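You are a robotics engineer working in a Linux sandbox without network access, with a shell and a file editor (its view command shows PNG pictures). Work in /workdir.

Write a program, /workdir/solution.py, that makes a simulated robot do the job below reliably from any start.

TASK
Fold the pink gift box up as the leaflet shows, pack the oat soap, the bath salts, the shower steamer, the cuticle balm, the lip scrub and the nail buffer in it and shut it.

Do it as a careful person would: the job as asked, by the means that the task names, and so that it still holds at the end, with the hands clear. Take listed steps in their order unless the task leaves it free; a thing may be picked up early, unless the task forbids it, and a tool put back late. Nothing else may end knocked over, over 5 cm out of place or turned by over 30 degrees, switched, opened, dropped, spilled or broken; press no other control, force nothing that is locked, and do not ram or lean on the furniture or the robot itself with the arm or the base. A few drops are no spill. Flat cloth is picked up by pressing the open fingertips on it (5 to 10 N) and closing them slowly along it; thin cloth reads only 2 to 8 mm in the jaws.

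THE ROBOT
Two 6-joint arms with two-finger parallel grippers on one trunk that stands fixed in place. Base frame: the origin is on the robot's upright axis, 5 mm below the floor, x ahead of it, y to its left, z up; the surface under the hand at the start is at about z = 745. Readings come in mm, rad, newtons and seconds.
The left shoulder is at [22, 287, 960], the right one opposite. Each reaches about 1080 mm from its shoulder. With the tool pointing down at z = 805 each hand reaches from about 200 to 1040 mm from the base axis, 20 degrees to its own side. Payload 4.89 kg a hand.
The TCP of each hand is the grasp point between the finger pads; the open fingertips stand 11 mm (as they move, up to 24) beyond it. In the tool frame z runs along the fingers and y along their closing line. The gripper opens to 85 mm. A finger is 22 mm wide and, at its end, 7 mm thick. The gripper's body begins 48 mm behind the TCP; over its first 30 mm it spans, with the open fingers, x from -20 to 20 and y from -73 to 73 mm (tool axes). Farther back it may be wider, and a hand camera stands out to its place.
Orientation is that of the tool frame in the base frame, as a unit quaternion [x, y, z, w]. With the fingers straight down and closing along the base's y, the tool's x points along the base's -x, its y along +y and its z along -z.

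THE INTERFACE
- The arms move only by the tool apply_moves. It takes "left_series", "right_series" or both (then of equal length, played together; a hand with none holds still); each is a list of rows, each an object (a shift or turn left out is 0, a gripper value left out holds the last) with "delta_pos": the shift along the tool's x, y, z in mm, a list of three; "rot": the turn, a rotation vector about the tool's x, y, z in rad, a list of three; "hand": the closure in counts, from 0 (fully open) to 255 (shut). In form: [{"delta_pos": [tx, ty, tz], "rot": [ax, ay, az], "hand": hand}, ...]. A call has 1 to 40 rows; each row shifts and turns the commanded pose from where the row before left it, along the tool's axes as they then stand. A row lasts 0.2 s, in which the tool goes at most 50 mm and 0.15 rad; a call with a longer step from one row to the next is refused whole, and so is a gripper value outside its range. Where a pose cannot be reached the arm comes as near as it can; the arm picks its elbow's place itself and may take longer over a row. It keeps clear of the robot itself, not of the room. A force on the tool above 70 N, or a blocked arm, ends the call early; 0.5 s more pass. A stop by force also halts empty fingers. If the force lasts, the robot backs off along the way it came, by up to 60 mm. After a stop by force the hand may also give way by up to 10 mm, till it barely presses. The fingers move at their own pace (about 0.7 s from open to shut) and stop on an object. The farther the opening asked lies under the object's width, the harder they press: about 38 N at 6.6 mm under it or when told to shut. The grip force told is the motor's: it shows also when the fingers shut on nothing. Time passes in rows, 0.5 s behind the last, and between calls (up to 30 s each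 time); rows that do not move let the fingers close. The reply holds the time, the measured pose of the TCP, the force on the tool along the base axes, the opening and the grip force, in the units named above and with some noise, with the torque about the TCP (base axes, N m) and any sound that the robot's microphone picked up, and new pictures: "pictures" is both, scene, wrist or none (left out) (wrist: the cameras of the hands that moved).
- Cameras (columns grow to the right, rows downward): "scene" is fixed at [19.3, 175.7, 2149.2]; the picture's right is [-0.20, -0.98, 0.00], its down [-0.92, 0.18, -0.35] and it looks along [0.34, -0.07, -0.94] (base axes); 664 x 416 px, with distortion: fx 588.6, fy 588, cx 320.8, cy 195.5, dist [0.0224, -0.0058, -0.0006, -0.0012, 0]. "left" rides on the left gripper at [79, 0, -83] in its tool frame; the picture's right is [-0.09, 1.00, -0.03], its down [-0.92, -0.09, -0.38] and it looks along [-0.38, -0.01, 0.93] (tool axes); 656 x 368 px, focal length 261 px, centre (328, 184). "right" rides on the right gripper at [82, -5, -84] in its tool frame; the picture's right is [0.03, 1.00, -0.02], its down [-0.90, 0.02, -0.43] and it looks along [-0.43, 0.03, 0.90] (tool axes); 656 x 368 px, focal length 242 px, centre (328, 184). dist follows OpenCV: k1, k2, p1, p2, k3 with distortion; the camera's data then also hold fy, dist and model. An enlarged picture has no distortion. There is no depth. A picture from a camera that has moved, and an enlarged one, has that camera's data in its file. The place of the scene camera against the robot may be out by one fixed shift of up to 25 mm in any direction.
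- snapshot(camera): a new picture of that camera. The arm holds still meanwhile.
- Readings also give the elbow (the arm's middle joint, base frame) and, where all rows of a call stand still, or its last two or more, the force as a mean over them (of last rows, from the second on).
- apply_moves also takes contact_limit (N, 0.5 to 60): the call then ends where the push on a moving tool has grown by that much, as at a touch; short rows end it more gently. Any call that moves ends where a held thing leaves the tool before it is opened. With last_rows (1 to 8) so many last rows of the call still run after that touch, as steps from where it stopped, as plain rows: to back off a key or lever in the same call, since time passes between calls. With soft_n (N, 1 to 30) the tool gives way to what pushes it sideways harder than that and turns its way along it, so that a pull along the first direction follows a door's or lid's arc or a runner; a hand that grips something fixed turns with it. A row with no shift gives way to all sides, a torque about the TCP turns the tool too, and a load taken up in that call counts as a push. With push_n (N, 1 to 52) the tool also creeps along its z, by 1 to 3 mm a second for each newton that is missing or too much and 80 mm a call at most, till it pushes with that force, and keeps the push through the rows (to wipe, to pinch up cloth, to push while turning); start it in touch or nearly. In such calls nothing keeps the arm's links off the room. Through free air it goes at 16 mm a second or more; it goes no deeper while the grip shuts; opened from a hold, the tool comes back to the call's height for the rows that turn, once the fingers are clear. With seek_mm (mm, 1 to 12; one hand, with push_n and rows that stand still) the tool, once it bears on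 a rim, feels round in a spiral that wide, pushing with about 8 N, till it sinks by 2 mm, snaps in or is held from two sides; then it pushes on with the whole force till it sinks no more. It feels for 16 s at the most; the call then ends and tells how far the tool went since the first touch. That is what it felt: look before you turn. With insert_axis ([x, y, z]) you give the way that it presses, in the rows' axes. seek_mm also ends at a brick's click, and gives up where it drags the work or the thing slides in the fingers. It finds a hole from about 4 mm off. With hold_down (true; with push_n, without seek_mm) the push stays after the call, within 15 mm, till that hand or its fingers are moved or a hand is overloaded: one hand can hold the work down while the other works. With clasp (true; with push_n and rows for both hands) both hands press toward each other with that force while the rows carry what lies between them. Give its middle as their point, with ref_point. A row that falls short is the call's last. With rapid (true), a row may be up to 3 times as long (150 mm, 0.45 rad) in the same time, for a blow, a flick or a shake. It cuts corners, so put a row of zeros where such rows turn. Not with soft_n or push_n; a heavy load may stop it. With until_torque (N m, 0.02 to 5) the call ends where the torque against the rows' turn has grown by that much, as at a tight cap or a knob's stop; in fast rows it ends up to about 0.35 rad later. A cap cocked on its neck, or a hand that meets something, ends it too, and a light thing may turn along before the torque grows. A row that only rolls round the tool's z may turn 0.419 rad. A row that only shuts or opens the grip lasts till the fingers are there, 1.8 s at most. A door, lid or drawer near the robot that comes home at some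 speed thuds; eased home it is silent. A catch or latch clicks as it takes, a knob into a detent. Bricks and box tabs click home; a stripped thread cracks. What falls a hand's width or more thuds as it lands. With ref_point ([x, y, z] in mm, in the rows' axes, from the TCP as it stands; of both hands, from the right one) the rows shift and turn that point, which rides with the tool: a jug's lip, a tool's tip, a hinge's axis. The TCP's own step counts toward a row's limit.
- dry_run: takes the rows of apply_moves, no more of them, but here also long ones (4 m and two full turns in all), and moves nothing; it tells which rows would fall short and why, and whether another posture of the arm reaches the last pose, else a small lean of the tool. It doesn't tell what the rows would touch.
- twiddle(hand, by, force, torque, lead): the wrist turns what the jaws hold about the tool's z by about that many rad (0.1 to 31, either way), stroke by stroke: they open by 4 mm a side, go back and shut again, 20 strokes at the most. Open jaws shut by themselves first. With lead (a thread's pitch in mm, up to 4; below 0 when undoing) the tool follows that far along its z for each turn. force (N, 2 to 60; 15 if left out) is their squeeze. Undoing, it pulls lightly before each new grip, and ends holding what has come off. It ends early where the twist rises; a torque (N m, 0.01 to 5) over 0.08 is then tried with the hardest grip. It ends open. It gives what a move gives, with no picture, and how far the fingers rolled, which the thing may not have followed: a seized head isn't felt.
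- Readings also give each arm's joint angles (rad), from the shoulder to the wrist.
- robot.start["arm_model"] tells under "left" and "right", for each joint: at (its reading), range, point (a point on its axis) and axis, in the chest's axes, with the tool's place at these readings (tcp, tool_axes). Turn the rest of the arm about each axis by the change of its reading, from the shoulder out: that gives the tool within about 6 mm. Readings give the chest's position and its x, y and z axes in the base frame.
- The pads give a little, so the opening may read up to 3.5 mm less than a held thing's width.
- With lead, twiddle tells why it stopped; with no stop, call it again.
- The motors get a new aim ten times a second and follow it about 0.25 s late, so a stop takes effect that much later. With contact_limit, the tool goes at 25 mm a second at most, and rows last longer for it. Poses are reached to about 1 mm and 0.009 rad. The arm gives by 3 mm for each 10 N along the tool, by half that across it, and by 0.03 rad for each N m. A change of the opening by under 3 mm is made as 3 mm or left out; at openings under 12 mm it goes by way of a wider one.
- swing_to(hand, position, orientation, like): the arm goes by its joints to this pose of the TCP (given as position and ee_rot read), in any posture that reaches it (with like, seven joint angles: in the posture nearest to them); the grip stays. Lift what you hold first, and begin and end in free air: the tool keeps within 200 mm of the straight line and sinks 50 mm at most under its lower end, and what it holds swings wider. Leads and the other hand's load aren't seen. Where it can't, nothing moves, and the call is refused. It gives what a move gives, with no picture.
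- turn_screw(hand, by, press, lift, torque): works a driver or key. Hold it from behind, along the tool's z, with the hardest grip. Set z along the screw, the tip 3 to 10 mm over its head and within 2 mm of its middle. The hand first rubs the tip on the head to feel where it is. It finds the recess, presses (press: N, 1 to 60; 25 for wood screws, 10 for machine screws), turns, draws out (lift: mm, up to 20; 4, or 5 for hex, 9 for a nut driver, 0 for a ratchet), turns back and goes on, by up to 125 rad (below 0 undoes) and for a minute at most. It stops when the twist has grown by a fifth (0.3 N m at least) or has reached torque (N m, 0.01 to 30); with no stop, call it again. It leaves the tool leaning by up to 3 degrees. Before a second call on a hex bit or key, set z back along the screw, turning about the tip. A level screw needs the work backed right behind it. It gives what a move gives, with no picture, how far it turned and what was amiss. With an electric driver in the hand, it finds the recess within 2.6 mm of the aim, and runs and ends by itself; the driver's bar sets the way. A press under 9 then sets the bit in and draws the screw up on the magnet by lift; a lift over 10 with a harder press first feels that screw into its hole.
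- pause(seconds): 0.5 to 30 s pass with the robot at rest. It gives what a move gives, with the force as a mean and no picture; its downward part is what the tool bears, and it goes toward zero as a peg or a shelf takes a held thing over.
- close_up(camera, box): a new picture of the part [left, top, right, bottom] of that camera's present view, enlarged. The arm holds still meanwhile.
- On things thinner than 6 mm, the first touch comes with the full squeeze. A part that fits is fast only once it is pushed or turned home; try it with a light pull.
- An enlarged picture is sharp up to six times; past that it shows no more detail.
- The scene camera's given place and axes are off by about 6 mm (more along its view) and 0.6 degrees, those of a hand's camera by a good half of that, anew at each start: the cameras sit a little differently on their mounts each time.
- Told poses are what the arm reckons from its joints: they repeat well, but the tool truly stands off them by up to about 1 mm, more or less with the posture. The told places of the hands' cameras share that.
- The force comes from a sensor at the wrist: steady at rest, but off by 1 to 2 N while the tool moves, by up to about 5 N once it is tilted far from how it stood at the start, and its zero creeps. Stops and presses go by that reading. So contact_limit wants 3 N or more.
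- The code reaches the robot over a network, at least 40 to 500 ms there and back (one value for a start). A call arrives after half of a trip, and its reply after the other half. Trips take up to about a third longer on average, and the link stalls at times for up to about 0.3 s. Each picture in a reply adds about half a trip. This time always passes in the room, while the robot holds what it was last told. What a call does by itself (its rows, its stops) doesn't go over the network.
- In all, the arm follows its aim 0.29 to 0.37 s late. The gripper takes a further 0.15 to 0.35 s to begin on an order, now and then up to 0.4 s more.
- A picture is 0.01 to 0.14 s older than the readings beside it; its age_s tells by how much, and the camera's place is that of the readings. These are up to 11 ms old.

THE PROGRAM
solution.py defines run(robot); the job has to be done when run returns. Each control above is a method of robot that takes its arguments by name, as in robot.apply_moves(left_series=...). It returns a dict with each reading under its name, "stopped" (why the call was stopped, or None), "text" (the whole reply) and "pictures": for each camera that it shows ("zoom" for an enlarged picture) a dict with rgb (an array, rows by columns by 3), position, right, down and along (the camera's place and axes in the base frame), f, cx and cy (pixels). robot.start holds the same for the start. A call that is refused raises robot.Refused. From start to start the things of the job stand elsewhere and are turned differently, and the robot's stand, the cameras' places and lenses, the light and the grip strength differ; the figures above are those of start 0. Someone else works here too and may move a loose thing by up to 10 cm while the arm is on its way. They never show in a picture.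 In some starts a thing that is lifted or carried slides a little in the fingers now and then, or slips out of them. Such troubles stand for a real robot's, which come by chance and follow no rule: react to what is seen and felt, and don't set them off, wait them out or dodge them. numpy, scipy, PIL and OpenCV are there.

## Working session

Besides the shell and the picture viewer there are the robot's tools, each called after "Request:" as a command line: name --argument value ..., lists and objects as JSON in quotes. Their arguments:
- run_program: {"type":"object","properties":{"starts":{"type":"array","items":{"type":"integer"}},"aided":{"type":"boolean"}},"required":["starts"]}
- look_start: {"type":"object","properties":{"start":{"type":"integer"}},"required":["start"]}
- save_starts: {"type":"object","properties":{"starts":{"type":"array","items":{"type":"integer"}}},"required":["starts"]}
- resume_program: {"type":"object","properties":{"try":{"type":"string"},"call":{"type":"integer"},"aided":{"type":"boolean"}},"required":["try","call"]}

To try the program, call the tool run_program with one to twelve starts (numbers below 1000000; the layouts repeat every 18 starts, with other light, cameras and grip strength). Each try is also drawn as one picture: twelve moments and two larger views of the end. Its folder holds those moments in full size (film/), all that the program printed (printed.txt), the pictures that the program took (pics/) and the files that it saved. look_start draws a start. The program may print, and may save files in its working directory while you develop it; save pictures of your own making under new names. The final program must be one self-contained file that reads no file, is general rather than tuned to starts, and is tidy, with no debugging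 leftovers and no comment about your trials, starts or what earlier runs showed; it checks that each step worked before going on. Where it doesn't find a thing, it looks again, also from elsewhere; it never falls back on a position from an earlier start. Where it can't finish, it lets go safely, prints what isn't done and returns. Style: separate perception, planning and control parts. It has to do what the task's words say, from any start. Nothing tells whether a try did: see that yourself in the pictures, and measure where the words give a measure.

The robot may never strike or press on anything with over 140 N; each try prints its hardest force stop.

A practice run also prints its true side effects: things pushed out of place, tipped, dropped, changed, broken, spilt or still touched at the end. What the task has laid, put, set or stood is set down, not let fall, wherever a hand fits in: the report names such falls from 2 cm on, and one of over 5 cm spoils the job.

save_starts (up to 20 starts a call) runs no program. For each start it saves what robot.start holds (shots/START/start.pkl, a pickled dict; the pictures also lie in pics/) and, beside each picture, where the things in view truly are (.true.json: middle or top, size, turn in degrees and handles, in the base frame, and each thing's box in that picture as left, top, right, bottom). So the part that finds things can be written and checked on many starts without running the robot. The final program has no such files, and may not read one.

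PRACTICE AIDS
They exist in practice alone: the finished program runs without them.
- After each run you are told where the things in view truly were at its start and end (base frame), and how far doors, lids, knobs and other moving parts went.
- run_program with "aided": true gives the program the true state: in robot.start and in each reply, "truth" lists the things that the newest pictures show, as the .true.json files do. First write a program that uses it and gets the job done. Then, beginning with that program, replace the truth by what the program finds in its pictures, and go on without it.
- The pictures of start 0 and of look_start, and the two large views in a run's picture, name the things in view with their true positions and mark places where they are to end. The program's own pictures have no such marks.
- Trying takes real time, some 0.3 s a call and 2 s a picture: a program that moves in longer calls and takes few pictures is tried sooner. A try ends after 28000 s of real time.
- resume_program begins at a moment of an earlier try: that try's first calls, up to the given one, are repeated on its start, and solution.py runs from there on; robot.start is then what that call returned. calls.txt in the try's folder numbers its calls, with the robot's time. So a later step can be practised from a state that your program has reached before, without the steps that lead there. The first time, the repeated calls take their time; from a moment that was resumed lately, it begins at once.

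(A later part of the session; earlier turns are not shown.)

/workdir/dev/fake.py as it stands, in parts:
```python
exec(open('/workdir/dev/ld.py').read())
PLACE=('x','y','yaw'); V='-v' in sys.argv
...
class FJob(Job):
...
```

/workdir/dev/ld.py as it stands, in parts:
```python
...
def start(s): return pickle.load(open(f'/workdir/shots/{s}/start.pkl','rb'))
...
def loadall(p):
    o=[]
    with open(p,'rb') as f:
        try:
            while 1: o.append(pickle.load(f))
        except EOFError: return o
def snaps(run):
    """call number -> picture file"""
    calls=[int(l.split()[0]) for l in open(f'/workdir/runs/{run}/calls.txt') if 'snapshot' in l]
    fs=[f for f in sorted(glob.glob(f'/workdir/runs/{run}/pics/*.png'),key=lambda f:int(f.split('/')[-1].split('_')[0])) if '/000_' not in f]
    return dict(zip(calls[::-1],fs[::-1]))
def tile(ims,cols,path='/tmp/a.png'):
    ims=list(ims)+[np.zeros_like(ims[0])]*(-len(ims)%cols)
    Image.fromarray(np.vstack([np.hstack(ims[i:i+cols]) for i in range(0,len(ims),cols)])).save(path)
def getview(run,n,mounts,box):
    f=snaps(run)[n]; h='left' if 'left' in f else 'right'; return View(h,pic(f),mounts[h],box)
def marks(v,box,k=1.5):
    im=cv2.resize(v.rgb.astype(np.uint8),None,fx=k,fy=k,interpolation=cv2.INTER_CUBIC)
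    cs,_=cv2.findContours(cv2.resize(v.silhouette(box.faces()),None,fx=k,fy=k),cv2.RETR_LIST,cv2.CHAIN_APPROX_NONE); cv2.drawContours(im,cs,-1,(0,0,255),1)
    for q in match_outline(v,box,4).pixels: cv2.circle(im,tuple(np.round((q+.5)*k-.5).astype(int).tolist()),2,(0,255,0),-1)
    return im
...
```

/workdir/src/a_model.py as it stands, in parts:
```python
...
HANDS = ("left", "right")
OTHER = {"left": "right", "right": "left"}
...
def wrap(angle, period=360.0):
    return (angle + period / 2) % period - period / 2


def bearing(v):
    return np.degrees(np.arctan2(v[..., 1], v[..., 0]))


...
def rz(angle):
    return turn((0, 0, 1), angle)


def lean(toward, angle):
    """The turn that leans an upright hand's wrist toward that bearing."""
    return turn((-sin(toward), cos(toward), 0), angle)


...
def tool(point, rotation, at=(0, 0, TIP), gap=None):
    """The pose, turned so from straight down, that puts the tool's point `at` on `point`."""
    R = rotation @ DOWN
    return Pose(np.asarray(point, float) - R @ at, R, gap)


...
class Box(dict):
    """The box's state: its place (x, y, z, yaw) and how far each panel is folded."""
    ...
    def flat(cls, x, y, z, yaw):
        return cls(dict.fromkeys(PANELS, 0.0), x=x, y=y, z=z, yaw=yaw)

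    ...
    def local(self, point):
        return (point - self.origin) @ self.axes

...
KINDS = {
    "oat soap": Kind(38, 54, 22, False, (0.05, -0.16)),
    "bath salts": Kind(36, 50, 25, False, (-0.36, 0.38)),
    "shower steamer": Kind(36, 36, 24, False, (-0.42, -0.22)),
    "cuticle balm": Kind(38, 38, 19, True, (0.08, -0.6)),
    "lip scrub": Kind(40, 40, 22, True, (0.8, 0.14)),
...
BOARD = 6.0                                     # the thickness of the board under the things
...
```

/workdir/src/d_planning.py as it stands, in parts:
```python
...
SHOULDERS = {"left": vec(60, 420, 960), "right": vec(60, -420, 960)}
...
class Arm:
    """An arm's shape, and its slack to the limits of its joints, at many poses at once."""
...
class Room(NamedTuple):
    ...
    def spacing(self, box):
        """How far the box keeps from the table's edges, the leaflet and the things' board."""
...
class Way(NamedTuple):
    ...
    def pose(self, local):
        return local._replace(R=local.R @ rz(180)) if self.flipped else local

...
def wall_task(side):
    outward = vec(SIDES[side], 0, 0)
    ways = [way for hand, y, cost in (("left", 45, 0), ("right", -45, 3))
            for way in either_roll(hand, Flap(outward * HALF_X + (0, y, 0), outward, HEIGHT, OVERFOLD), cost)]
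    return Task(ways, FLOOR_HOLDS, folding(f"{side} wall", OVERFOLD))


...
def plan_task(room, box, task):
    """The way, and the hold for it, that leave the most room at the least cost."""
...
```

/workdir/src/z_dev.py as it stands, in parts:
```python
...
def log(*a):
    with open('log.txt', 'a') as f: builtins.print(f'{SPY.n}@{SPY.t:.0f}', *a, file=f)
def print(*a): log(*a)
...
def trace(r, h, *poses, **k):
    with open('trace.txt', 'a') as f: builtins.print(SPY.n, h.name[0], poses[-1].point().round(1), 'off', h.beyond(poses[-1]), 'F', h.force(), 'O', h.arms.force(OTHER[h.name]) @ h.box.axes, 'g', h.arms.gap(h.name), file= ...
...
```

```bash
cd /workdir && sed -n '/STEP 1/,$p' runs/071_start26/log.txt | cut -c1-220 | head -50; awk '$1>=130 && $1<=137' runs/071_start26/trace.txt; sed -n 135,137p runs/071_start26/calls.txt | cut -c1-300
```

```text
25@52 STEP 1
25@52 Flap right m20 hold[-9. 35.] to-0/35 cam180
28@63   touch left -0.1
30@65   press [ 0. -1. 35.]
32@69   confirm 101 0.99 ['err[1.2,0.5,0.2]']
47@90   lift False push2.4 z1.2
58@104   lift True push2.9 z1.6
66@137 look 290 0.99 at[468,228,-4] err[-0.1,-0.9,0.2] nw=93/94 nfe=-31 nbe=-29/-30
66@137 Pinch left m20
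68@142   confirm 101 0.94 ['err[-0.8,0.1,0.1]']
76@158 look 286 0.99 at[409,228,4] err[0.2,-1.2,0.1] nfe=-31 nbe=-29/-30
76@158 Flap left flip m20 hold[  0. -29.] to-90/35 cam180
79@167   touch right -0.9
82@171   press [-2. -4. 30.]
84@173   confirm 90 0.93 ['err[0.3,-1.4,0.1]']
100@192   lift False push4.8 z-1.2
110@205   lift False push4.8 z-0.9
122@220   lift True push5.3 z-1.8
130@253 look 299 1.00 at[408,229,4] err[-0.1,-0.9,0.1] nfe=-31/-30 nbe=-29 ffe=-18/-18 fbe=-17/-18
130@253 done: fold the side walls up
130@253 STEP 2
130@253 Fork right m20 hold[-35.  59.] to90/35 cam180
133@262   touch left -1.6
134@263   STOP stopped in row 3 (left hand): the force on the tool passed its limit at 70 N (the readings are from after the stop); the commanded pose is now the mea
136@267 setback: stopped in row 3 (left hand): the force on the tool passed its limit at 70 N (the readings are from after the stop); the commanded pose is now the measured one
138@269 look 238 0.98 at[408,229,4] err[-0.2,-1.1,0.1] nfe=-31/-30 nbe=-27 ffe=-18/-18 fbe=-17/-18
138@269 Fork right m20 hold[-35.  59.] to90/35 cam180
141@278   touch left -1.7
142@280   STOP stopped in row 3 (left hand): the force on the tool passed its limit at 74 N (the readings are from after the stop); the commanded pose is now the mea
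144@283 setback: stopped in row 3 (left hand): the force on the tool passed its limit at 74 N (the readings are from after the stop); the commanded pose is now the measured one
146@285 look 237 0.98 at[408,229,4] err[-0.0,-1.1,0.1] nfe=-31/-30 nbe=-27 ffe=-18/-18 fbe=-17/-18
146@285 Fork right m20 hold[-35.  59.] to90/35 cam180
149@294   touch left -1.7
150@296   STOP stopped in row 3 (left hand): the force on the tool passed its limit at 102 N (the readings are from after the stop); the commanded pose is now the me
152@299 setback: stopped in row 3 (left hand): the force on the tool passed its limit at 102 N (the readings are from after the stop); the commanded pose is now the measured one
154@302 look 239 0.98 at[408,229,4] err[-0.1,-0.9,0.3] nfe=-31/-30 nbe=-27 ffe=-18/-18 fbe=-17/-18
154@302 Fork right m20 hold[-35.  59.] to90/35 cam180
157@311   touch left -1.9
158@313   STOP stopped in row 3 (left hand): the force on the tool passed its limit at 74 N (the readings are from after the stop); the commanded pose is now the mea
160@316 setback: stopped in row 3 (left hand): the force on the tool passed its limit at 74 N (the readings are from after the stop); the commanded pose is now the measured one
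162@318 look 242 0.98 at[409,229,4] err[-0.1,-0.9,0.4] nfe=-31/-30 nbe=-27 ffe=-18/-18 fbe=-17/-18
162@318 not done, because the far front ear rests at -18 degrees: turn the front ears in; fold the front wall over the ears; turn the back ears in; fold the back wall; fold the lid's wings and tuck flap; pack the things;
132 l [-35.   59.3   8.5] off [0.3 0.1 0.2] F [-1.  -0.5  0.1] O [-0.6 -0.3 -0.7] g 0.0
133 l [-35.   59.3  -1.5] off [1.  0.5 5.4] F [-0.2 -0.3  0.8] O [-0.7 -0.1 -0.6] g 0.0
135 265.2 s apply_moves
136 266.8 s apply_moves
137 269.2 s apply_moves
```

```bash
cd /workdir && cat > dev/holds.py <<'E'
exec(open('/workdir/dev/ld.py').read())
R=[]
for f in sorted(glob.glob('runs/*/log.txt')):
    if int(f[5:8])<55: continue
    at=None; cur=None
    for l in open(f):
        m=re.search(r' at\[(-?\d+),(-?\d+),(-?\d+)\]',l)
        if m: at=Box.flat(int(m[1]),int(m[2]),742,int(m[3]))
        m=re.search(r'(\w+) (left|right).* hold\[\s*(\S+)\s+(\S+?)\s*\] to(\S+)/(\d+) cam(\S+)',l)
        if m and at and m[1]!='Shut':
            to,tilt,cam=float(m[5]),float(m[6]),float(m[7]); h=OTHER[m[2]]
            p=at.pose(tool((float(m[3]),float(m[4]),1 if tilt else 53),lean(to,tilt)@rz(cam+180),gap=0)); a=Arm(h,p.p,p.R)
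            w=a.balls[0]-SHOULDERS[h]; t=p.p-SHOULDERS[h]
            cur=[round(np.linalg.norm(w[:2])),round(np.linalg.norm(t[:2])),round(float(a.slack)),h[0],f'to{to:.0f}/{tilt:.0f} rel{wrap(to+at["yaw"]-bearing(t)):.0f} cam{wrap(cam-to):.0f}',f[5:-8].replace('_start',':'),m[1],'']; R.append(cur)
        if 'force on the tool passed' in l and 'STOP' in l and cur and f'({"left" if cur[3]=="l" else "right"} hand)' in l: cur[-1]+='STOP '
        if ' look ' in l: cur=None
seen=set()
for r in sorted(R):
    k=(r[0]//3,r[4],r[-1])
    if (r[0]<400 or r[1]<400 or r[-1]) and k not in seen: print(*r); seen.add(k)
print(len(R))
E
python3 dev/holds.py
```

```text
299 331 24 l to90/35 rel115 cam90 071:26 Fork STOP 
303 334 28 l to90/35 rel115 cam90 068:104 Fork 
321 319 54 l to90/35 rel102 cam90 071:29 Fork STOP 
322 320 55 l to90/35 rel102 cam90 071:29 Fork 
322 413 44 l to90/35 rel139 cam90 071:33 Fork 
324 416 46 l to90/35 rel139 cam90 071:33 Roll 
334 388 57 l to90/35 rel123 cam90 071:22 Fork 
338 377 64 l to90/35 rel117 cam90 068:104 Flap 
339 381 65 l to90/35 rel118 cam90 068:104 Roll 
342 400 65 l to90/35 rel124 cam90 071:25 Fork 
351 361 83 l to90/35 rel105 cam90 071:29 Flap 
355 362 86 l to90/35 rel104 cam90 071:29 Fork 
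355 375 82 l to90/20 rel111 cam90 071:29 FrontLift 
358 364 90 l to90/35 rel104 cam90 071:29 Roll 
364 365 97 l to90/35 rel101 cam90 071:29 Roll 
366 365 100 l to90/35 rel101 cam90 071:29 Roll 
368 503 110 r to-135/35 rel-170 cam-90 071:33 Fork 
373 435 98 l to90/35 rel125 cam90 055:6 Fork 
378 437 104 l to90/35 rel124 cam90 071:22 Roll 
379 435 105 l to90/35 rel122 cam90 071:22 Fork 
379 445 105 l to90/35 rel126 cam90 071:25 Roll 
384 447 110 l to90/35 rel125 cam90 071:25 Fork 
469 398 212 l to-0/20 rel33 cam-180 068:104 FrontLift 
188
```

```bash
cd /workdir && sed -n '/STEP 3/,$p' runs/071_start29/log.txt | cut -c1-200 | grep -v "touch\|press\|confirm" | head -30; awk '$1>=262 && $1<=277' runs/071_start29/trace.txt
```

```text
207@483 STEP 3
207@483 FrontLift right m20 hold[ 0. -7.] to90/20 cam180
236@536   lift True push5.0 z0.1
240@544 look 135 0.92 at[401,263,-3] err[-0.4,-2.1,-0.5] fw=45/43 nw=94/82 nfe=90/104 nbe=-26 fw=87/87 ffe=98/91 fbe=-25/-26
240@544 Pinch left m20
249@562 look 137 0.91 at[401,262,-4] err[-0.4,-2.3,-0.6] fw=44/43 nfe=90/104 nbe=-26 fw=87/87 ffe=100/91 fbe=-25/-26
249@562 Pinch left m20
258@580 look 126 0.91 at[400,262,-4] err[-0.1,-2.2,-0.7] fw=44/43 nfe=90/103 nbe=-26 ffe=101/91 fbe=-25/-26
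258@580 Roll right m20 hold[ 0. 29.] to90/35 cam180
273@614   STOP stopped in row 3 (right hand): the held thing left the tool; the commanded pose is now the measured one
276@618 setback: an arm fell short of its goal
279@626 look 98 0.83 at[401,261,-4] err[0.5,-3.2,-1.0] fw=74/52 wt=6/49 iw=10/53 nfe=90/95 nbe=-26 ffe=101/91 fbe=-24/-26
279@626 Pinch left m20
288@644 look 117 0.90 at[401,261,-5] err[-0.2,-2.4,-0.8] fw=78/52 wt=8/49 iw=12/53 nfe=90/95 nbe=-26 ffe=101/91 fbe=-25/-26
288@644 Pinch left m20
297@663 look 115 0.92 at[401,262,-5] err[-0.4,-2.5,-0.7] fw=78/52 wt=9/49 iw=13/53 nfe=90/95 nbe=-26 ffe=101/91 fbe=-25/-26
297@663 Roll right m20 hold[ 0. 29.] to90/35 cam180
313@702   STOP stopped in row 4 (right hand): the held thing left the tool; the commanded pose is now the measured one
316@706 setback: the front wall jammed
320@717 look 137 0.99 at[401,261,-6] err[0.0,-2.9,-0.9] fw=58/52 wt=23/49 iw=76/53 nfe=90/104 nbe=-26 ffe=101/90 fbe=-24/-26
320@717 Pinch left m20
329@735 look 163 1.00 at[401,261,-6] err[-0.5,-2.5,-0.8] fw=58/52 wt=23/49 iw=76/53 nfe=90/104 nbe=-26 ffe=101/90 fbe=-25/-26
329@735 Pinch left m20
338@753 look 158 0.99 at[401,262,-7] err[-0.6,-2.2,-0.6] fw=57/52 wt=24/49 iw=76/53 nfe=90/103 nbe=-26 ffe=101/90 fbe=-25/-26
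338@753 Roll right m20 hold[ 0. 29.] to90/35 cam180
352@785   STOP stopped in row 2 (right hand): the held thing left the tool; the commanded pose is now the measured one
355@790 setback: the front wall jammed
358@796 look 138 0.97 at[401,261,-7] err[-0.4,-2.9,-0.7] fw=58/52 wt=23/49 iw=74/51 nfe=90/104 nbe=-26 ffe=101/93 fbe=-24/-26
358@796 Pinch left m20
367@814 look 152 1.00 at[401,261,-7] err[-0.6,-2.2,-0.6] fw=57/52 wt=23/49 iw=74/51 nfe=90/104 nbe=-26 ffe=101/93 fbe=-25/-26
262 l [-0.  27.1 -3.5] off [-0.4  1.6  6.3] F [-3.1  3.8 24.7] O [ 0.3 -0.5 -0.2] g 0.0
263 l [-0.7 27.5 -5.9] off [0.3 1.3 8.6] F [-2.8  0.6 32.5] O [ 0.3 -0.3 -0.4] g 0.0
266 r [  0.  -94.5  67.5] off [-0.3 -0.1  0.3] F [ 0.3 -0.4  0.1] O [-1.1 -0.5 32.8] g 0.0
267 r [  0.  -74.7  49.2] off [-0.8  0.3  3.9] F [-1.3 -0.8  6. ] O [-1.  0. 33.] g 0.0
268 r [  0.  -78.8  51.4] off [-0.7 -0.1  1.6] F [-1.   0.3 -0.3] O [-0.9 -0.5 33.1] g 42.1
269 r [  0.  -76.7  41.6] off [-0.3  0.3  3.2] F [-1.1  0.4  4.1] O [-1.3 -0.2 33.3] g 36.3
270 r [  0.  -75.2  30.3] off [-0.4  2.3 13. ] F [-4.2  0.3 22.7] O [ 0.2 -0.4 32.5] g 32.4
271 r [  0.  -77.2  17.2] off [-0.2  3.2 17. ] F [-4.7  0.9 31.9] O [ 0.2  0.3 32.4] g 32.0
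```

View /workdir/runs/071_start29/film.png

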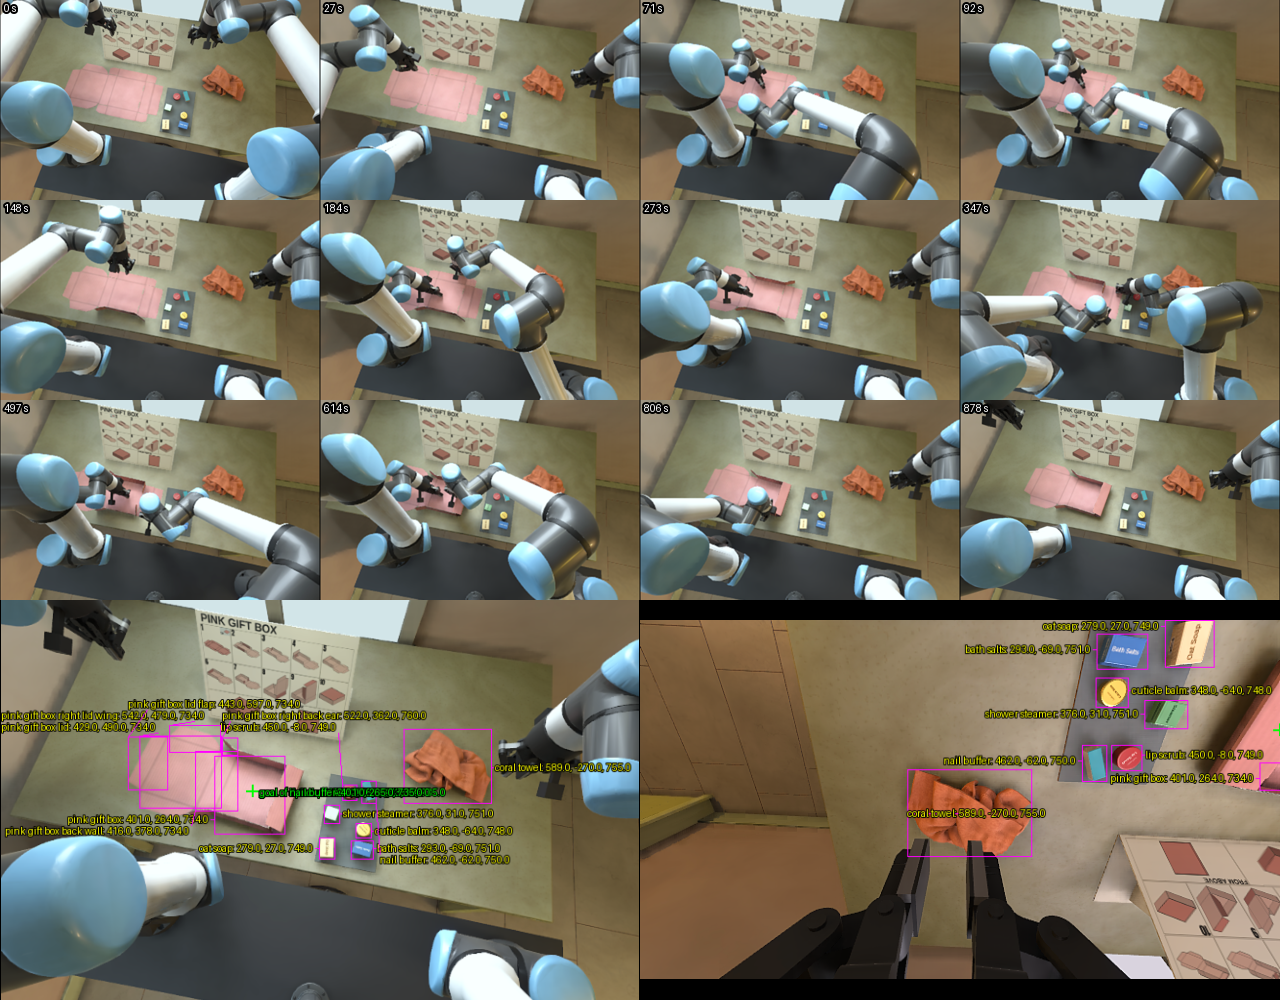

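```bash
cd /workdir && sed -n '/STEP 2/,/STEP 3/p' runs/071_start29/log.txt | cut -c1-200 | grep -v "touch\|STOP\|setback"; cat > dev/pre.py <<'E'
exec(open('/workdir/dev/ld.py').read())
import os
for r in sorted(glob.glob(f'/workdir/runs/{sys.argv[1]}*')):
    if not os.path.exists(r+'/looks.pkl'): continue
    L=loadall(r+'/looks.pkl'); ns=[int(l.split('@')[0]) for l in open(r+'/log.txt') if ' Roll ' in l]
    for n in ns[:2]:
        T={}
        for l in L:
            if l['n']<=n: T.update(l['T'])
        F=[np.array(re.search(r'F \[(.*?)\]',l)[1].split(),float) for l in open(r+'/trace.txt') if n<int(l.split()[0])<n+25 and l.split()[1]=='r'][:12]
        print(r.split('/')[-1],[round(T[k]['now'],1) if k in T else None for k in ('left side','right side','left front ear','right front ear','front wall')],[round(np.linalg.norm(f)) for f in F])
E
python3 dev/pre.py 07; python3 dev/pre.py 068
```

```text
130@252 STEP 2
130@252 Fork right m20 hold[-35.  59.] to90/35 cam180
138@269 look 135 0.96 at[401,265,-3] err[0.5,-1.3,-0.7] nw=94/90 nfe=-26/-24 nbe=-26 fw=92/92 ffe=-27/-26 fbe=-23/-26
138@269 Fork right m20 hold[-35.  59.] to90/35 cam180
143@281   press [-3.  2. 37.]
145@285   confirm 138 0.91 ['err[1.1,0.8,-1.1]']
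155@323 look 143 0.98 at[401,264,-3] err[0.6,-1.3,-0.8] nw=94/90 nfe=-26/-24 nbe=-26 fw=87/87 ffe=93/91 fbe=-25/-26
155@323 Fork left m20 hold[  70. -159.] to-90/35 cam180
161@337   press [-3. -2. 31.]
163@342   confirm 44 0.68 ['err[-1.7,-3.3,0.4]']
173@379 look 146 0.95 at[401,264,-4] err[0.8,-1.3,-0.9] nw=94/88 nfe=14/90 nbe=-26 fw=87/87 fbe=-26/-26
173@379 Fork right m20 hold[ 0. 29.] to90/35 cam180
178@389   press [-0.  3. 32.]
180@393   confirm 92 0.98 ['err[-0.4,-1.9,0.1]']
190@431 look 147 0.97 at[401,264,-4] err[0.6,-1.4,-0.7] nw=94/82 nfe=16/103 nbe=-26 fw=87/87 ffe=92/91 fbe=-25/-26
190@431 Fork right m20 hold[ 0. 29.] to90/35 cam180
195@441   press [-1.  1. 29.]
197@445   confirm 71 0.71 ['err[-0.4,-2.0,0.1]']
207@483 look 135 0.96 at[401,263,-4] err[0.6,-1.6,-0.7] nw=94/82 nfe=90/104 nbe=-26 fw=87/87 ffe=93/91 fbe=-25/-26
207@483 done: turn the front ears in
207@483 STEP 3
071_start19 [90.0, 90.0, 90.3, 89.7, 45.4] [1, 6, 2, 3, 4, 4, 3, 3, 9, 7, 8, 7]
071_start20 [90.1, 90.0, 91.1, 90.3, 47.7] [1, 4, 2, 3, 3, 3, 2, 4, 4, 5, 7, 3]
071_start21 [89.9, 89.9, 90.7, 90.1, 50.2] [1, 7, 3, 2, 4, 3, 3, 3, 8, 1, 7, 6]
071_start22 [90.0, 90.0, 91.4, 91.0, 50.0] [2, 4, 1, 2, 3, 2, 1, 3, 12, 12, 9, 7]
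071_start23 [90.1, 90.1, 90.3, 90.5, 49.9] [1, 5, 2, 2, 4, 3, 3, 3, 6, 8, 5, 5]
071_start25 [89.8, 90.0, 89.3, 90.5, 36.3] [1, 7, 4, 4, 5, 4, 6, 3, 5, 7, 7, 5]
071_start28 [90.2, 90.0, 91.3, 91.0, 43.7] [2, 5, 4, 2, 5, 3, 2, 1, 4, 2, 6, 3]
071_start29 [89.7, 90.1, 103.4, 91.2, 43.0] [1, 6, 1, 4, 23, 32]
071_start29 [90.0, 90.0, 95.1, 91.3, 51.7] [0, 7, 2, 24, 6, 12, 31]
071_start31 [89.9, 90.1, 90.1, 90.4, 49.9] [2, 3, 4, 2, 2, 2, 4, 6, 11, 4, 10, 5]
071_start33 [89.9, 90.0, 91.3, 90.5, 50.0] [2, 8, 3, 4, 5, 4, 4, 3, 12, 11, 10, 7]
068_start104 [89.9, 90.2, 90.5, 90.5, 50.0] [1, 7, 3, 3, 4, 3, 3, 3, 7, 2, 7, 7]
068_start108 [90.1, 90.0, 89.9, 89.8, 44.2] [1, 6, 2, 3, 3, 1, 2, 2, 8, 2, 2, 3]
068_start31 [89.9, 89.8, 91.2, 90.1, 49.9] [1, 2, 3, 3, 1, 3, 4, 6, 9, 11, 11, 9]
```

```bash
cd /workdir && cat > dev/showlook.py <<'E'
exec(open('/workdir/dev/ld.py').read())
ims=[]
for a in sys.argv[1:]:
    r,n=a.split(':'); l=[l for l in loadall(f'/workdir/runs/{r}/looks.pkl') if l['n']==int(n)][0]
    v=getview(r,int(n),l['mounts'],Box(l['box'])); ims.append(marks(v,Box(l['fit']),1.2)); print(Box(l['fit']).local(v.position))
tile(ims,2)
E
python3 dev/showlook.py 071_start29:173 071_start29:207 071_start29:279 071_start30:117; sed -n '/STEP 1/,$p' runs/071_start30/log.txt | cut -c1-200 | grep -v "touch"
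```

```text
[  2.3 -68.5 313.3]
[  1.7 -68.9 312.8]
[  2.6 -58.7 311.9]
[-18.6  45.1 312.6]
25@56 STEP 1
25@56 Flap right m20 hold[ 0. 29.] to90/35 cam180
31@72   press [-2.  4. 28.]
33@77   confirm 78 0.75 ['err[0.8,-0.9,0.2]']
50@100   lift False push3.5 z0.5
61@115   lift True push3.8 z0.5
69@148 look 227 0.84 at[805,128,26] err[1.0,-2.4,0.0] nw=101/101 nfe=-27/-24 nbe=-23/-23
69@148 Flap right m20 hold[ 0. 29.] to90/35 cam180
75@161   press [-2.  4. 30.]
77@165   confirm 81 0.76 ['err[-0.9,-0.2,0.0]']
85@199 look 241 0.85 at[805,128,25] err[0.9,-2.1,0.0] nw=101/101 nfe=-28/-25 nbe=-24/-25
85@199 Flap right m20 hold[ 0. 29.] to90/35 cam180
91@212   press [-1.  3. 27.]
93@215   confirm 85 0.77 ['err[-0.5,-0.7,0.0]']
101@250 look 232 0.85 at[806,128,25] err[0.8,-2.0,0.1] nw=101/101 nfe=-29/-26 nbe=-26/-26
101@250 Flap right m20 hold[ 0. 29.] to90/35 cam180
107@263   press [-2.  3. 27.]
109@267   confirm 82 0.75 ['err[-0.7,-0.5,-0.1]']
117@301 look 227 0.85 at[806,128,25] err[0.9,-2.3,-0.1] nw=101/101 nfe=-29/-26 nbe=-26/-26
117@301 not done, because the near wall rests at 101 degrees: fold the side walls up; turn the front ears in; fold the front wall over the ears; turn the back ears in; fold the back wall; fold the lid
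```

View /tmp/a.png

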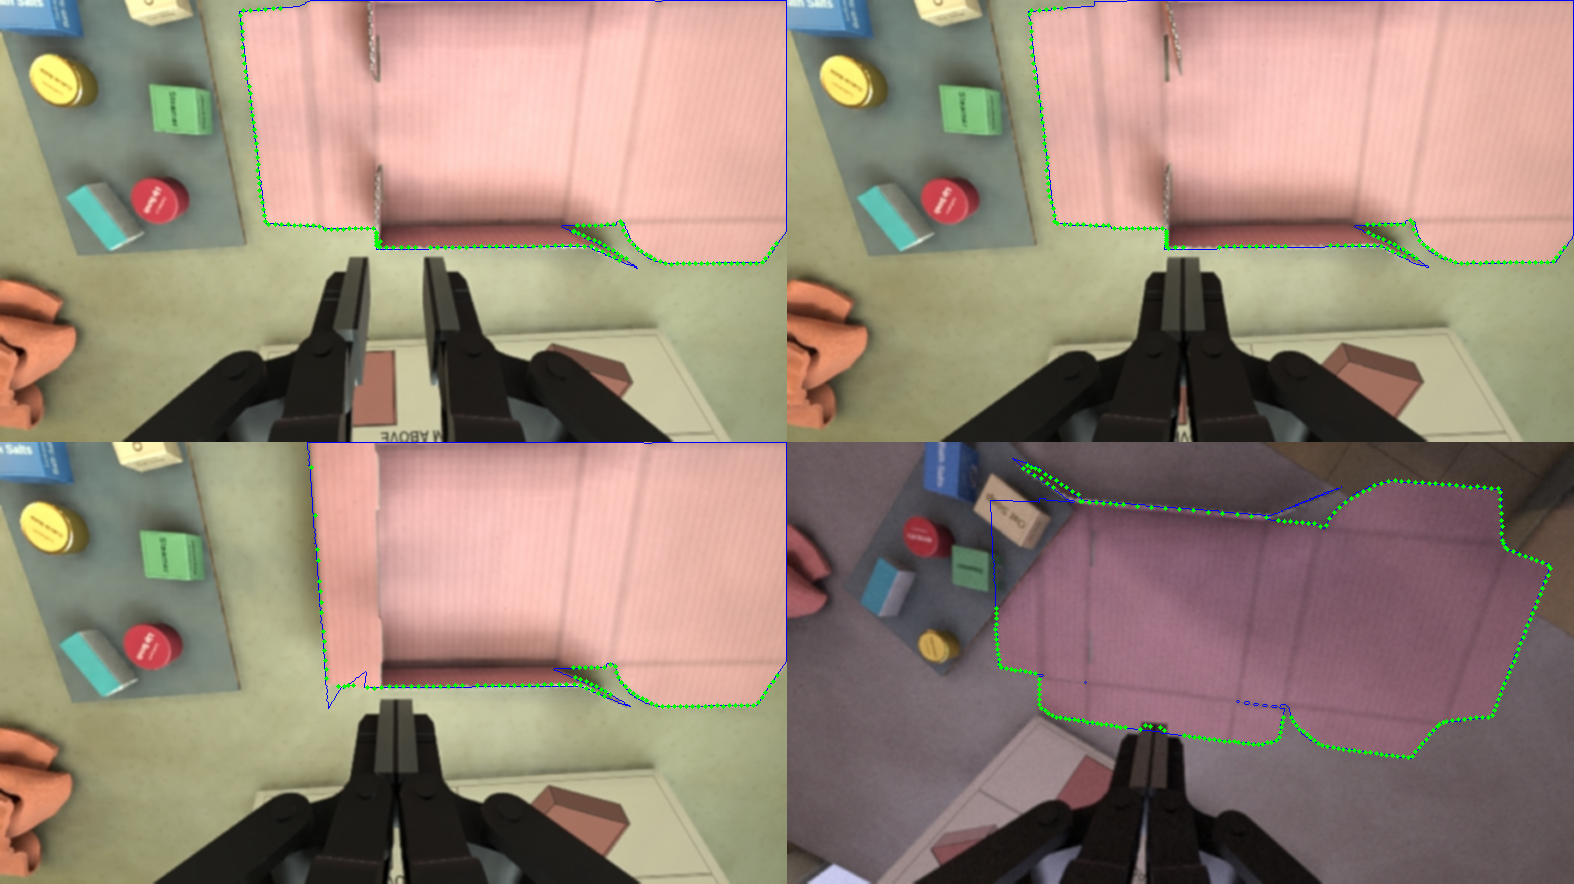

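```bash
cd /workdir
cat > /tmp/t.py <<'E'
__name__='x'; exec(open('/workdir/dev/fake.py').read())
R=[]
for f in glob.glob('runs/07[01]*/pics/000_left.json')+glob.glob('shots/*/pics/000_left.json'):
    p=json.load(open(f)); R.append([p['f'],np.degrees(np.arctan2(p['along'][0],-p['along'][2])),np.degrees(np.arctan(184/p['f'])),np.degrees(p['right'][0])])
R=np.array(R); print(len(R),R.min(0),R.max(0),np.percentile(R[:,2]-R[:,1],[0,10,50,90,100]))
C=[]
for f in glob.glob('shots/*/start.pkl'):
    s=pickle.load(open(f,'rb'))
    for h in HANDS: C.append(np.array(s['pictures'][h]['position'])-s[h+'_position'])
print(np.min(C,0),np.max(C,0))
for n in range(18):
    j=FJob(n); print(n,j.room.spacing(j.box).round(),[round(plan_task(j.room,j.box,wall_task(s)).margin) for s in ('near','far')],len(j.things))
E
python3 /tmp/t.py; sed -n '/STEP 7/,$p' runs/071_start20/log.txt | cut -c1-150 | grep -v "confirm\|look" | tail -42 | head -34
```

```text
50 [230.5  20.6  32.4  -6.2] [289.6  30.3  38.6   6.3] [ 3.5  6.1 11.4 15.3 16.3]
[-84.8  -5.5  80. ] [-74.    6.7  87.2]
0 [  0.   0.  91. 102.] [20, 20] 6
1 [ 43.   0. 122.   3.] [20, 20] 6
2 [  0.   0.  81. -34.] [20, -128] 6
3 [101.   0.  49.  -2.] [20, 20] 6
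4 [ 0.  0. 67.  1.] [20, 20] 6
5 [72.  0. 47.  3.] [20, 20] 6
6 [ 36.   0. 235. -10.] [20, 16] 6
7 [107.   0.  88. -37.] [-18, 20] 6
8 [ 8.  0. 84. -4.] [20, -3] 6
9 [  0.   0. 144.  -7.] [20, -7] 6
10 [48.  0. 42. -0.] [20, 20] 6
11 [ 14.   0. 136. -25.] [20, -7] 6
12 [  0.   0.  12. -80.] [20, 20] 6
13 [  0.   0. 102.  57.] [20, -459] 6
14 [  0.   0. 130. -27.] [14, 20] 6
15 [ 60.   0. 133.   6.] [20, 20] 5
16 [ 57.   0.  38. -40.] [20, 20] 6
17 [ 27.   0. 142. -32.] [20, 20] 6
511@1096   things balm:0.66[0,1]
513@1099   things steamer:0.48[2,1]
516@1104   touch right 0.8
519@1108   things steamer:0.41[2,3]
525@1119   touch right -1.0
529@1124   things steamer:0.70[2,1]
531@1128   things buffer:0.58[0,-5]
534@1134   touch right 0.7
537@1137   things buffer:0.44[-1,-1]
543@1149   touch right 2.4
547@1154   things buffer:0.67[0,0]
549@1158   things salts:0.43[1,2]
551@1162   touch right 15.2
551@1162 setback with the bath salts: a finger came down on something
560@1182   things soap:0.65[1,0] salts:0.60[1,1] balm:0.59[2,-7]
562@1188   things salts:0.43[1,2]
564@1192   touch right 15.1
564@1192 setback with the bath salts: a finger came down on something
573@1213   things soap:0.65[1,0] salts:0.61[1,1] balm:0.60[2,-8]
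575@1219   things salts:0.43[0,2]
577@1223   touch right 15.3
577@1223 setback with the bath salts: a finger came down on something
586@1243   things soap:0.65[1,0] salts:0.60[1,0] balm:0.59[2,-8]
588@1249   things salts:0.43[0,1]
590@1253   touch right 14.2
590@1253 setback with the bath salts: a finger came down on something
599@1274   things soap:0.64[1,0] salts:0.60[1,0] balm:0.57[2,-9]
601@1280   things salts:0.43[1,1]
604@1286   touch right 0.6
607@1289   things salts:0.45[1,3]
613@1300   touch right -0.7
617@1305   things salts:0.56[1,0]
619@1308   things soap:0.43[0,1]
622@1314   touch right 0.4
```

```bash
cd /workdir && python3 - <<'E'
exec(open('dev/ld.py').read())
S=snaps('071_start20'); print([n for n in S if 545<n<625])
tile([np.array(Image.open(S[n]).convert('RGB')) for n in (558,562,601,607)],2)
L=loadall('runs/071_start20/looks.pkl')
for l in L:
    if 550<l['n']<600:
        for k in ('oat soap','bath salts','cuticle balm'):
            if k in l['T']: t=l['T'][k]; print(l['n'],k,t['centre'],t['yaw'],t['size'])
        break
print(KINDS)
E
awk '$1>=549 && $1<=552 || $1>=601 && $1<=606' runs/071_start20/trace.txt
```

```text
[619, 617, 610, 607, 601, 599, 597, 594, 588, 586, 584, 581, 575, 573, 571, 568, 562, 560, 558, 555, 549, 547]
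555 oat soap [707.0, -135.0, 766.0] -57.0 [37.0, 52.0, 21.0]
555 bath salts [732.0, -187.0, 768.0] -47.0 [35.0, 48.0, 24.0]
555 cuticle balm [750.0, 77.0, 760.0] 89.0 [36.0, 36.0, 18.0]
{'oat soap': Kind(width=38, length=54, height=22, round=False, colour=(0.05, -0.16)), 'bath salts': Kind(width=36, length=50, height=25, round=False, colour=(-0.36, 0.38)), 'shower steamer': Kind(width=36, length=36, height=24, round=False, colour=(-0.42, -0.22)), 'cuticle balm': Kind(width=38, length=38, height=19, round=True, colour=(0.08, -0.6)), 'lip scrub': Kind(width=40, length=40, height=22, round=True, colour=(0.8, 0.14)), 'nail buffer': Kind(width=24, length=60, height=22, round=False, colour=(-0.7, 0.18))}
550 r [ 732.5 -185.1  794. ] off [-1.2  0.  -0.4] F [-0.3 -0.8  0.6] O [ 0.7 -0.1 -0.6] g 51.1
551 r [ 732.5 -185.1  758. ] off [-1.4  0.6  9.2] F [-0.3 -0.8  1.7] O [ 0.9 -0.5 -0.6] g 51.1
602 r [ 732.5 -184.9  794. ] off [-0.7 -0.9  1.6] F [-0.2  0.4  0.2] O [ 0.2 -1.  -0.6] g 51.1
603 r [ 732.5 -184.9  758. ] off [-0.5 -1.   1.5] F [0.2 0.2 0.6] O [ 0.2 -1.  -0.9] g 51.1
604 r [ 732.5 -184.9  742. ] off [-0.3 -1.3 10.6] F [-0.3  0.5  1.3] O [ 0.  -0.8 -0.6] g 51.1
605 r [ 732.5 -184.9  759.6] off [-0.5 -1.4 -0.2] F [ 0.   0.5 -0.1] O [ 0.4 -1.2 -0.6] g 51.1
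606 r [ 732.5 -184.9  759.6] off [-0.4 -1.3  0. ] F [-0.1  0.4  0.5] O [-0.1 -0.9 -0.6] g 34.6
```

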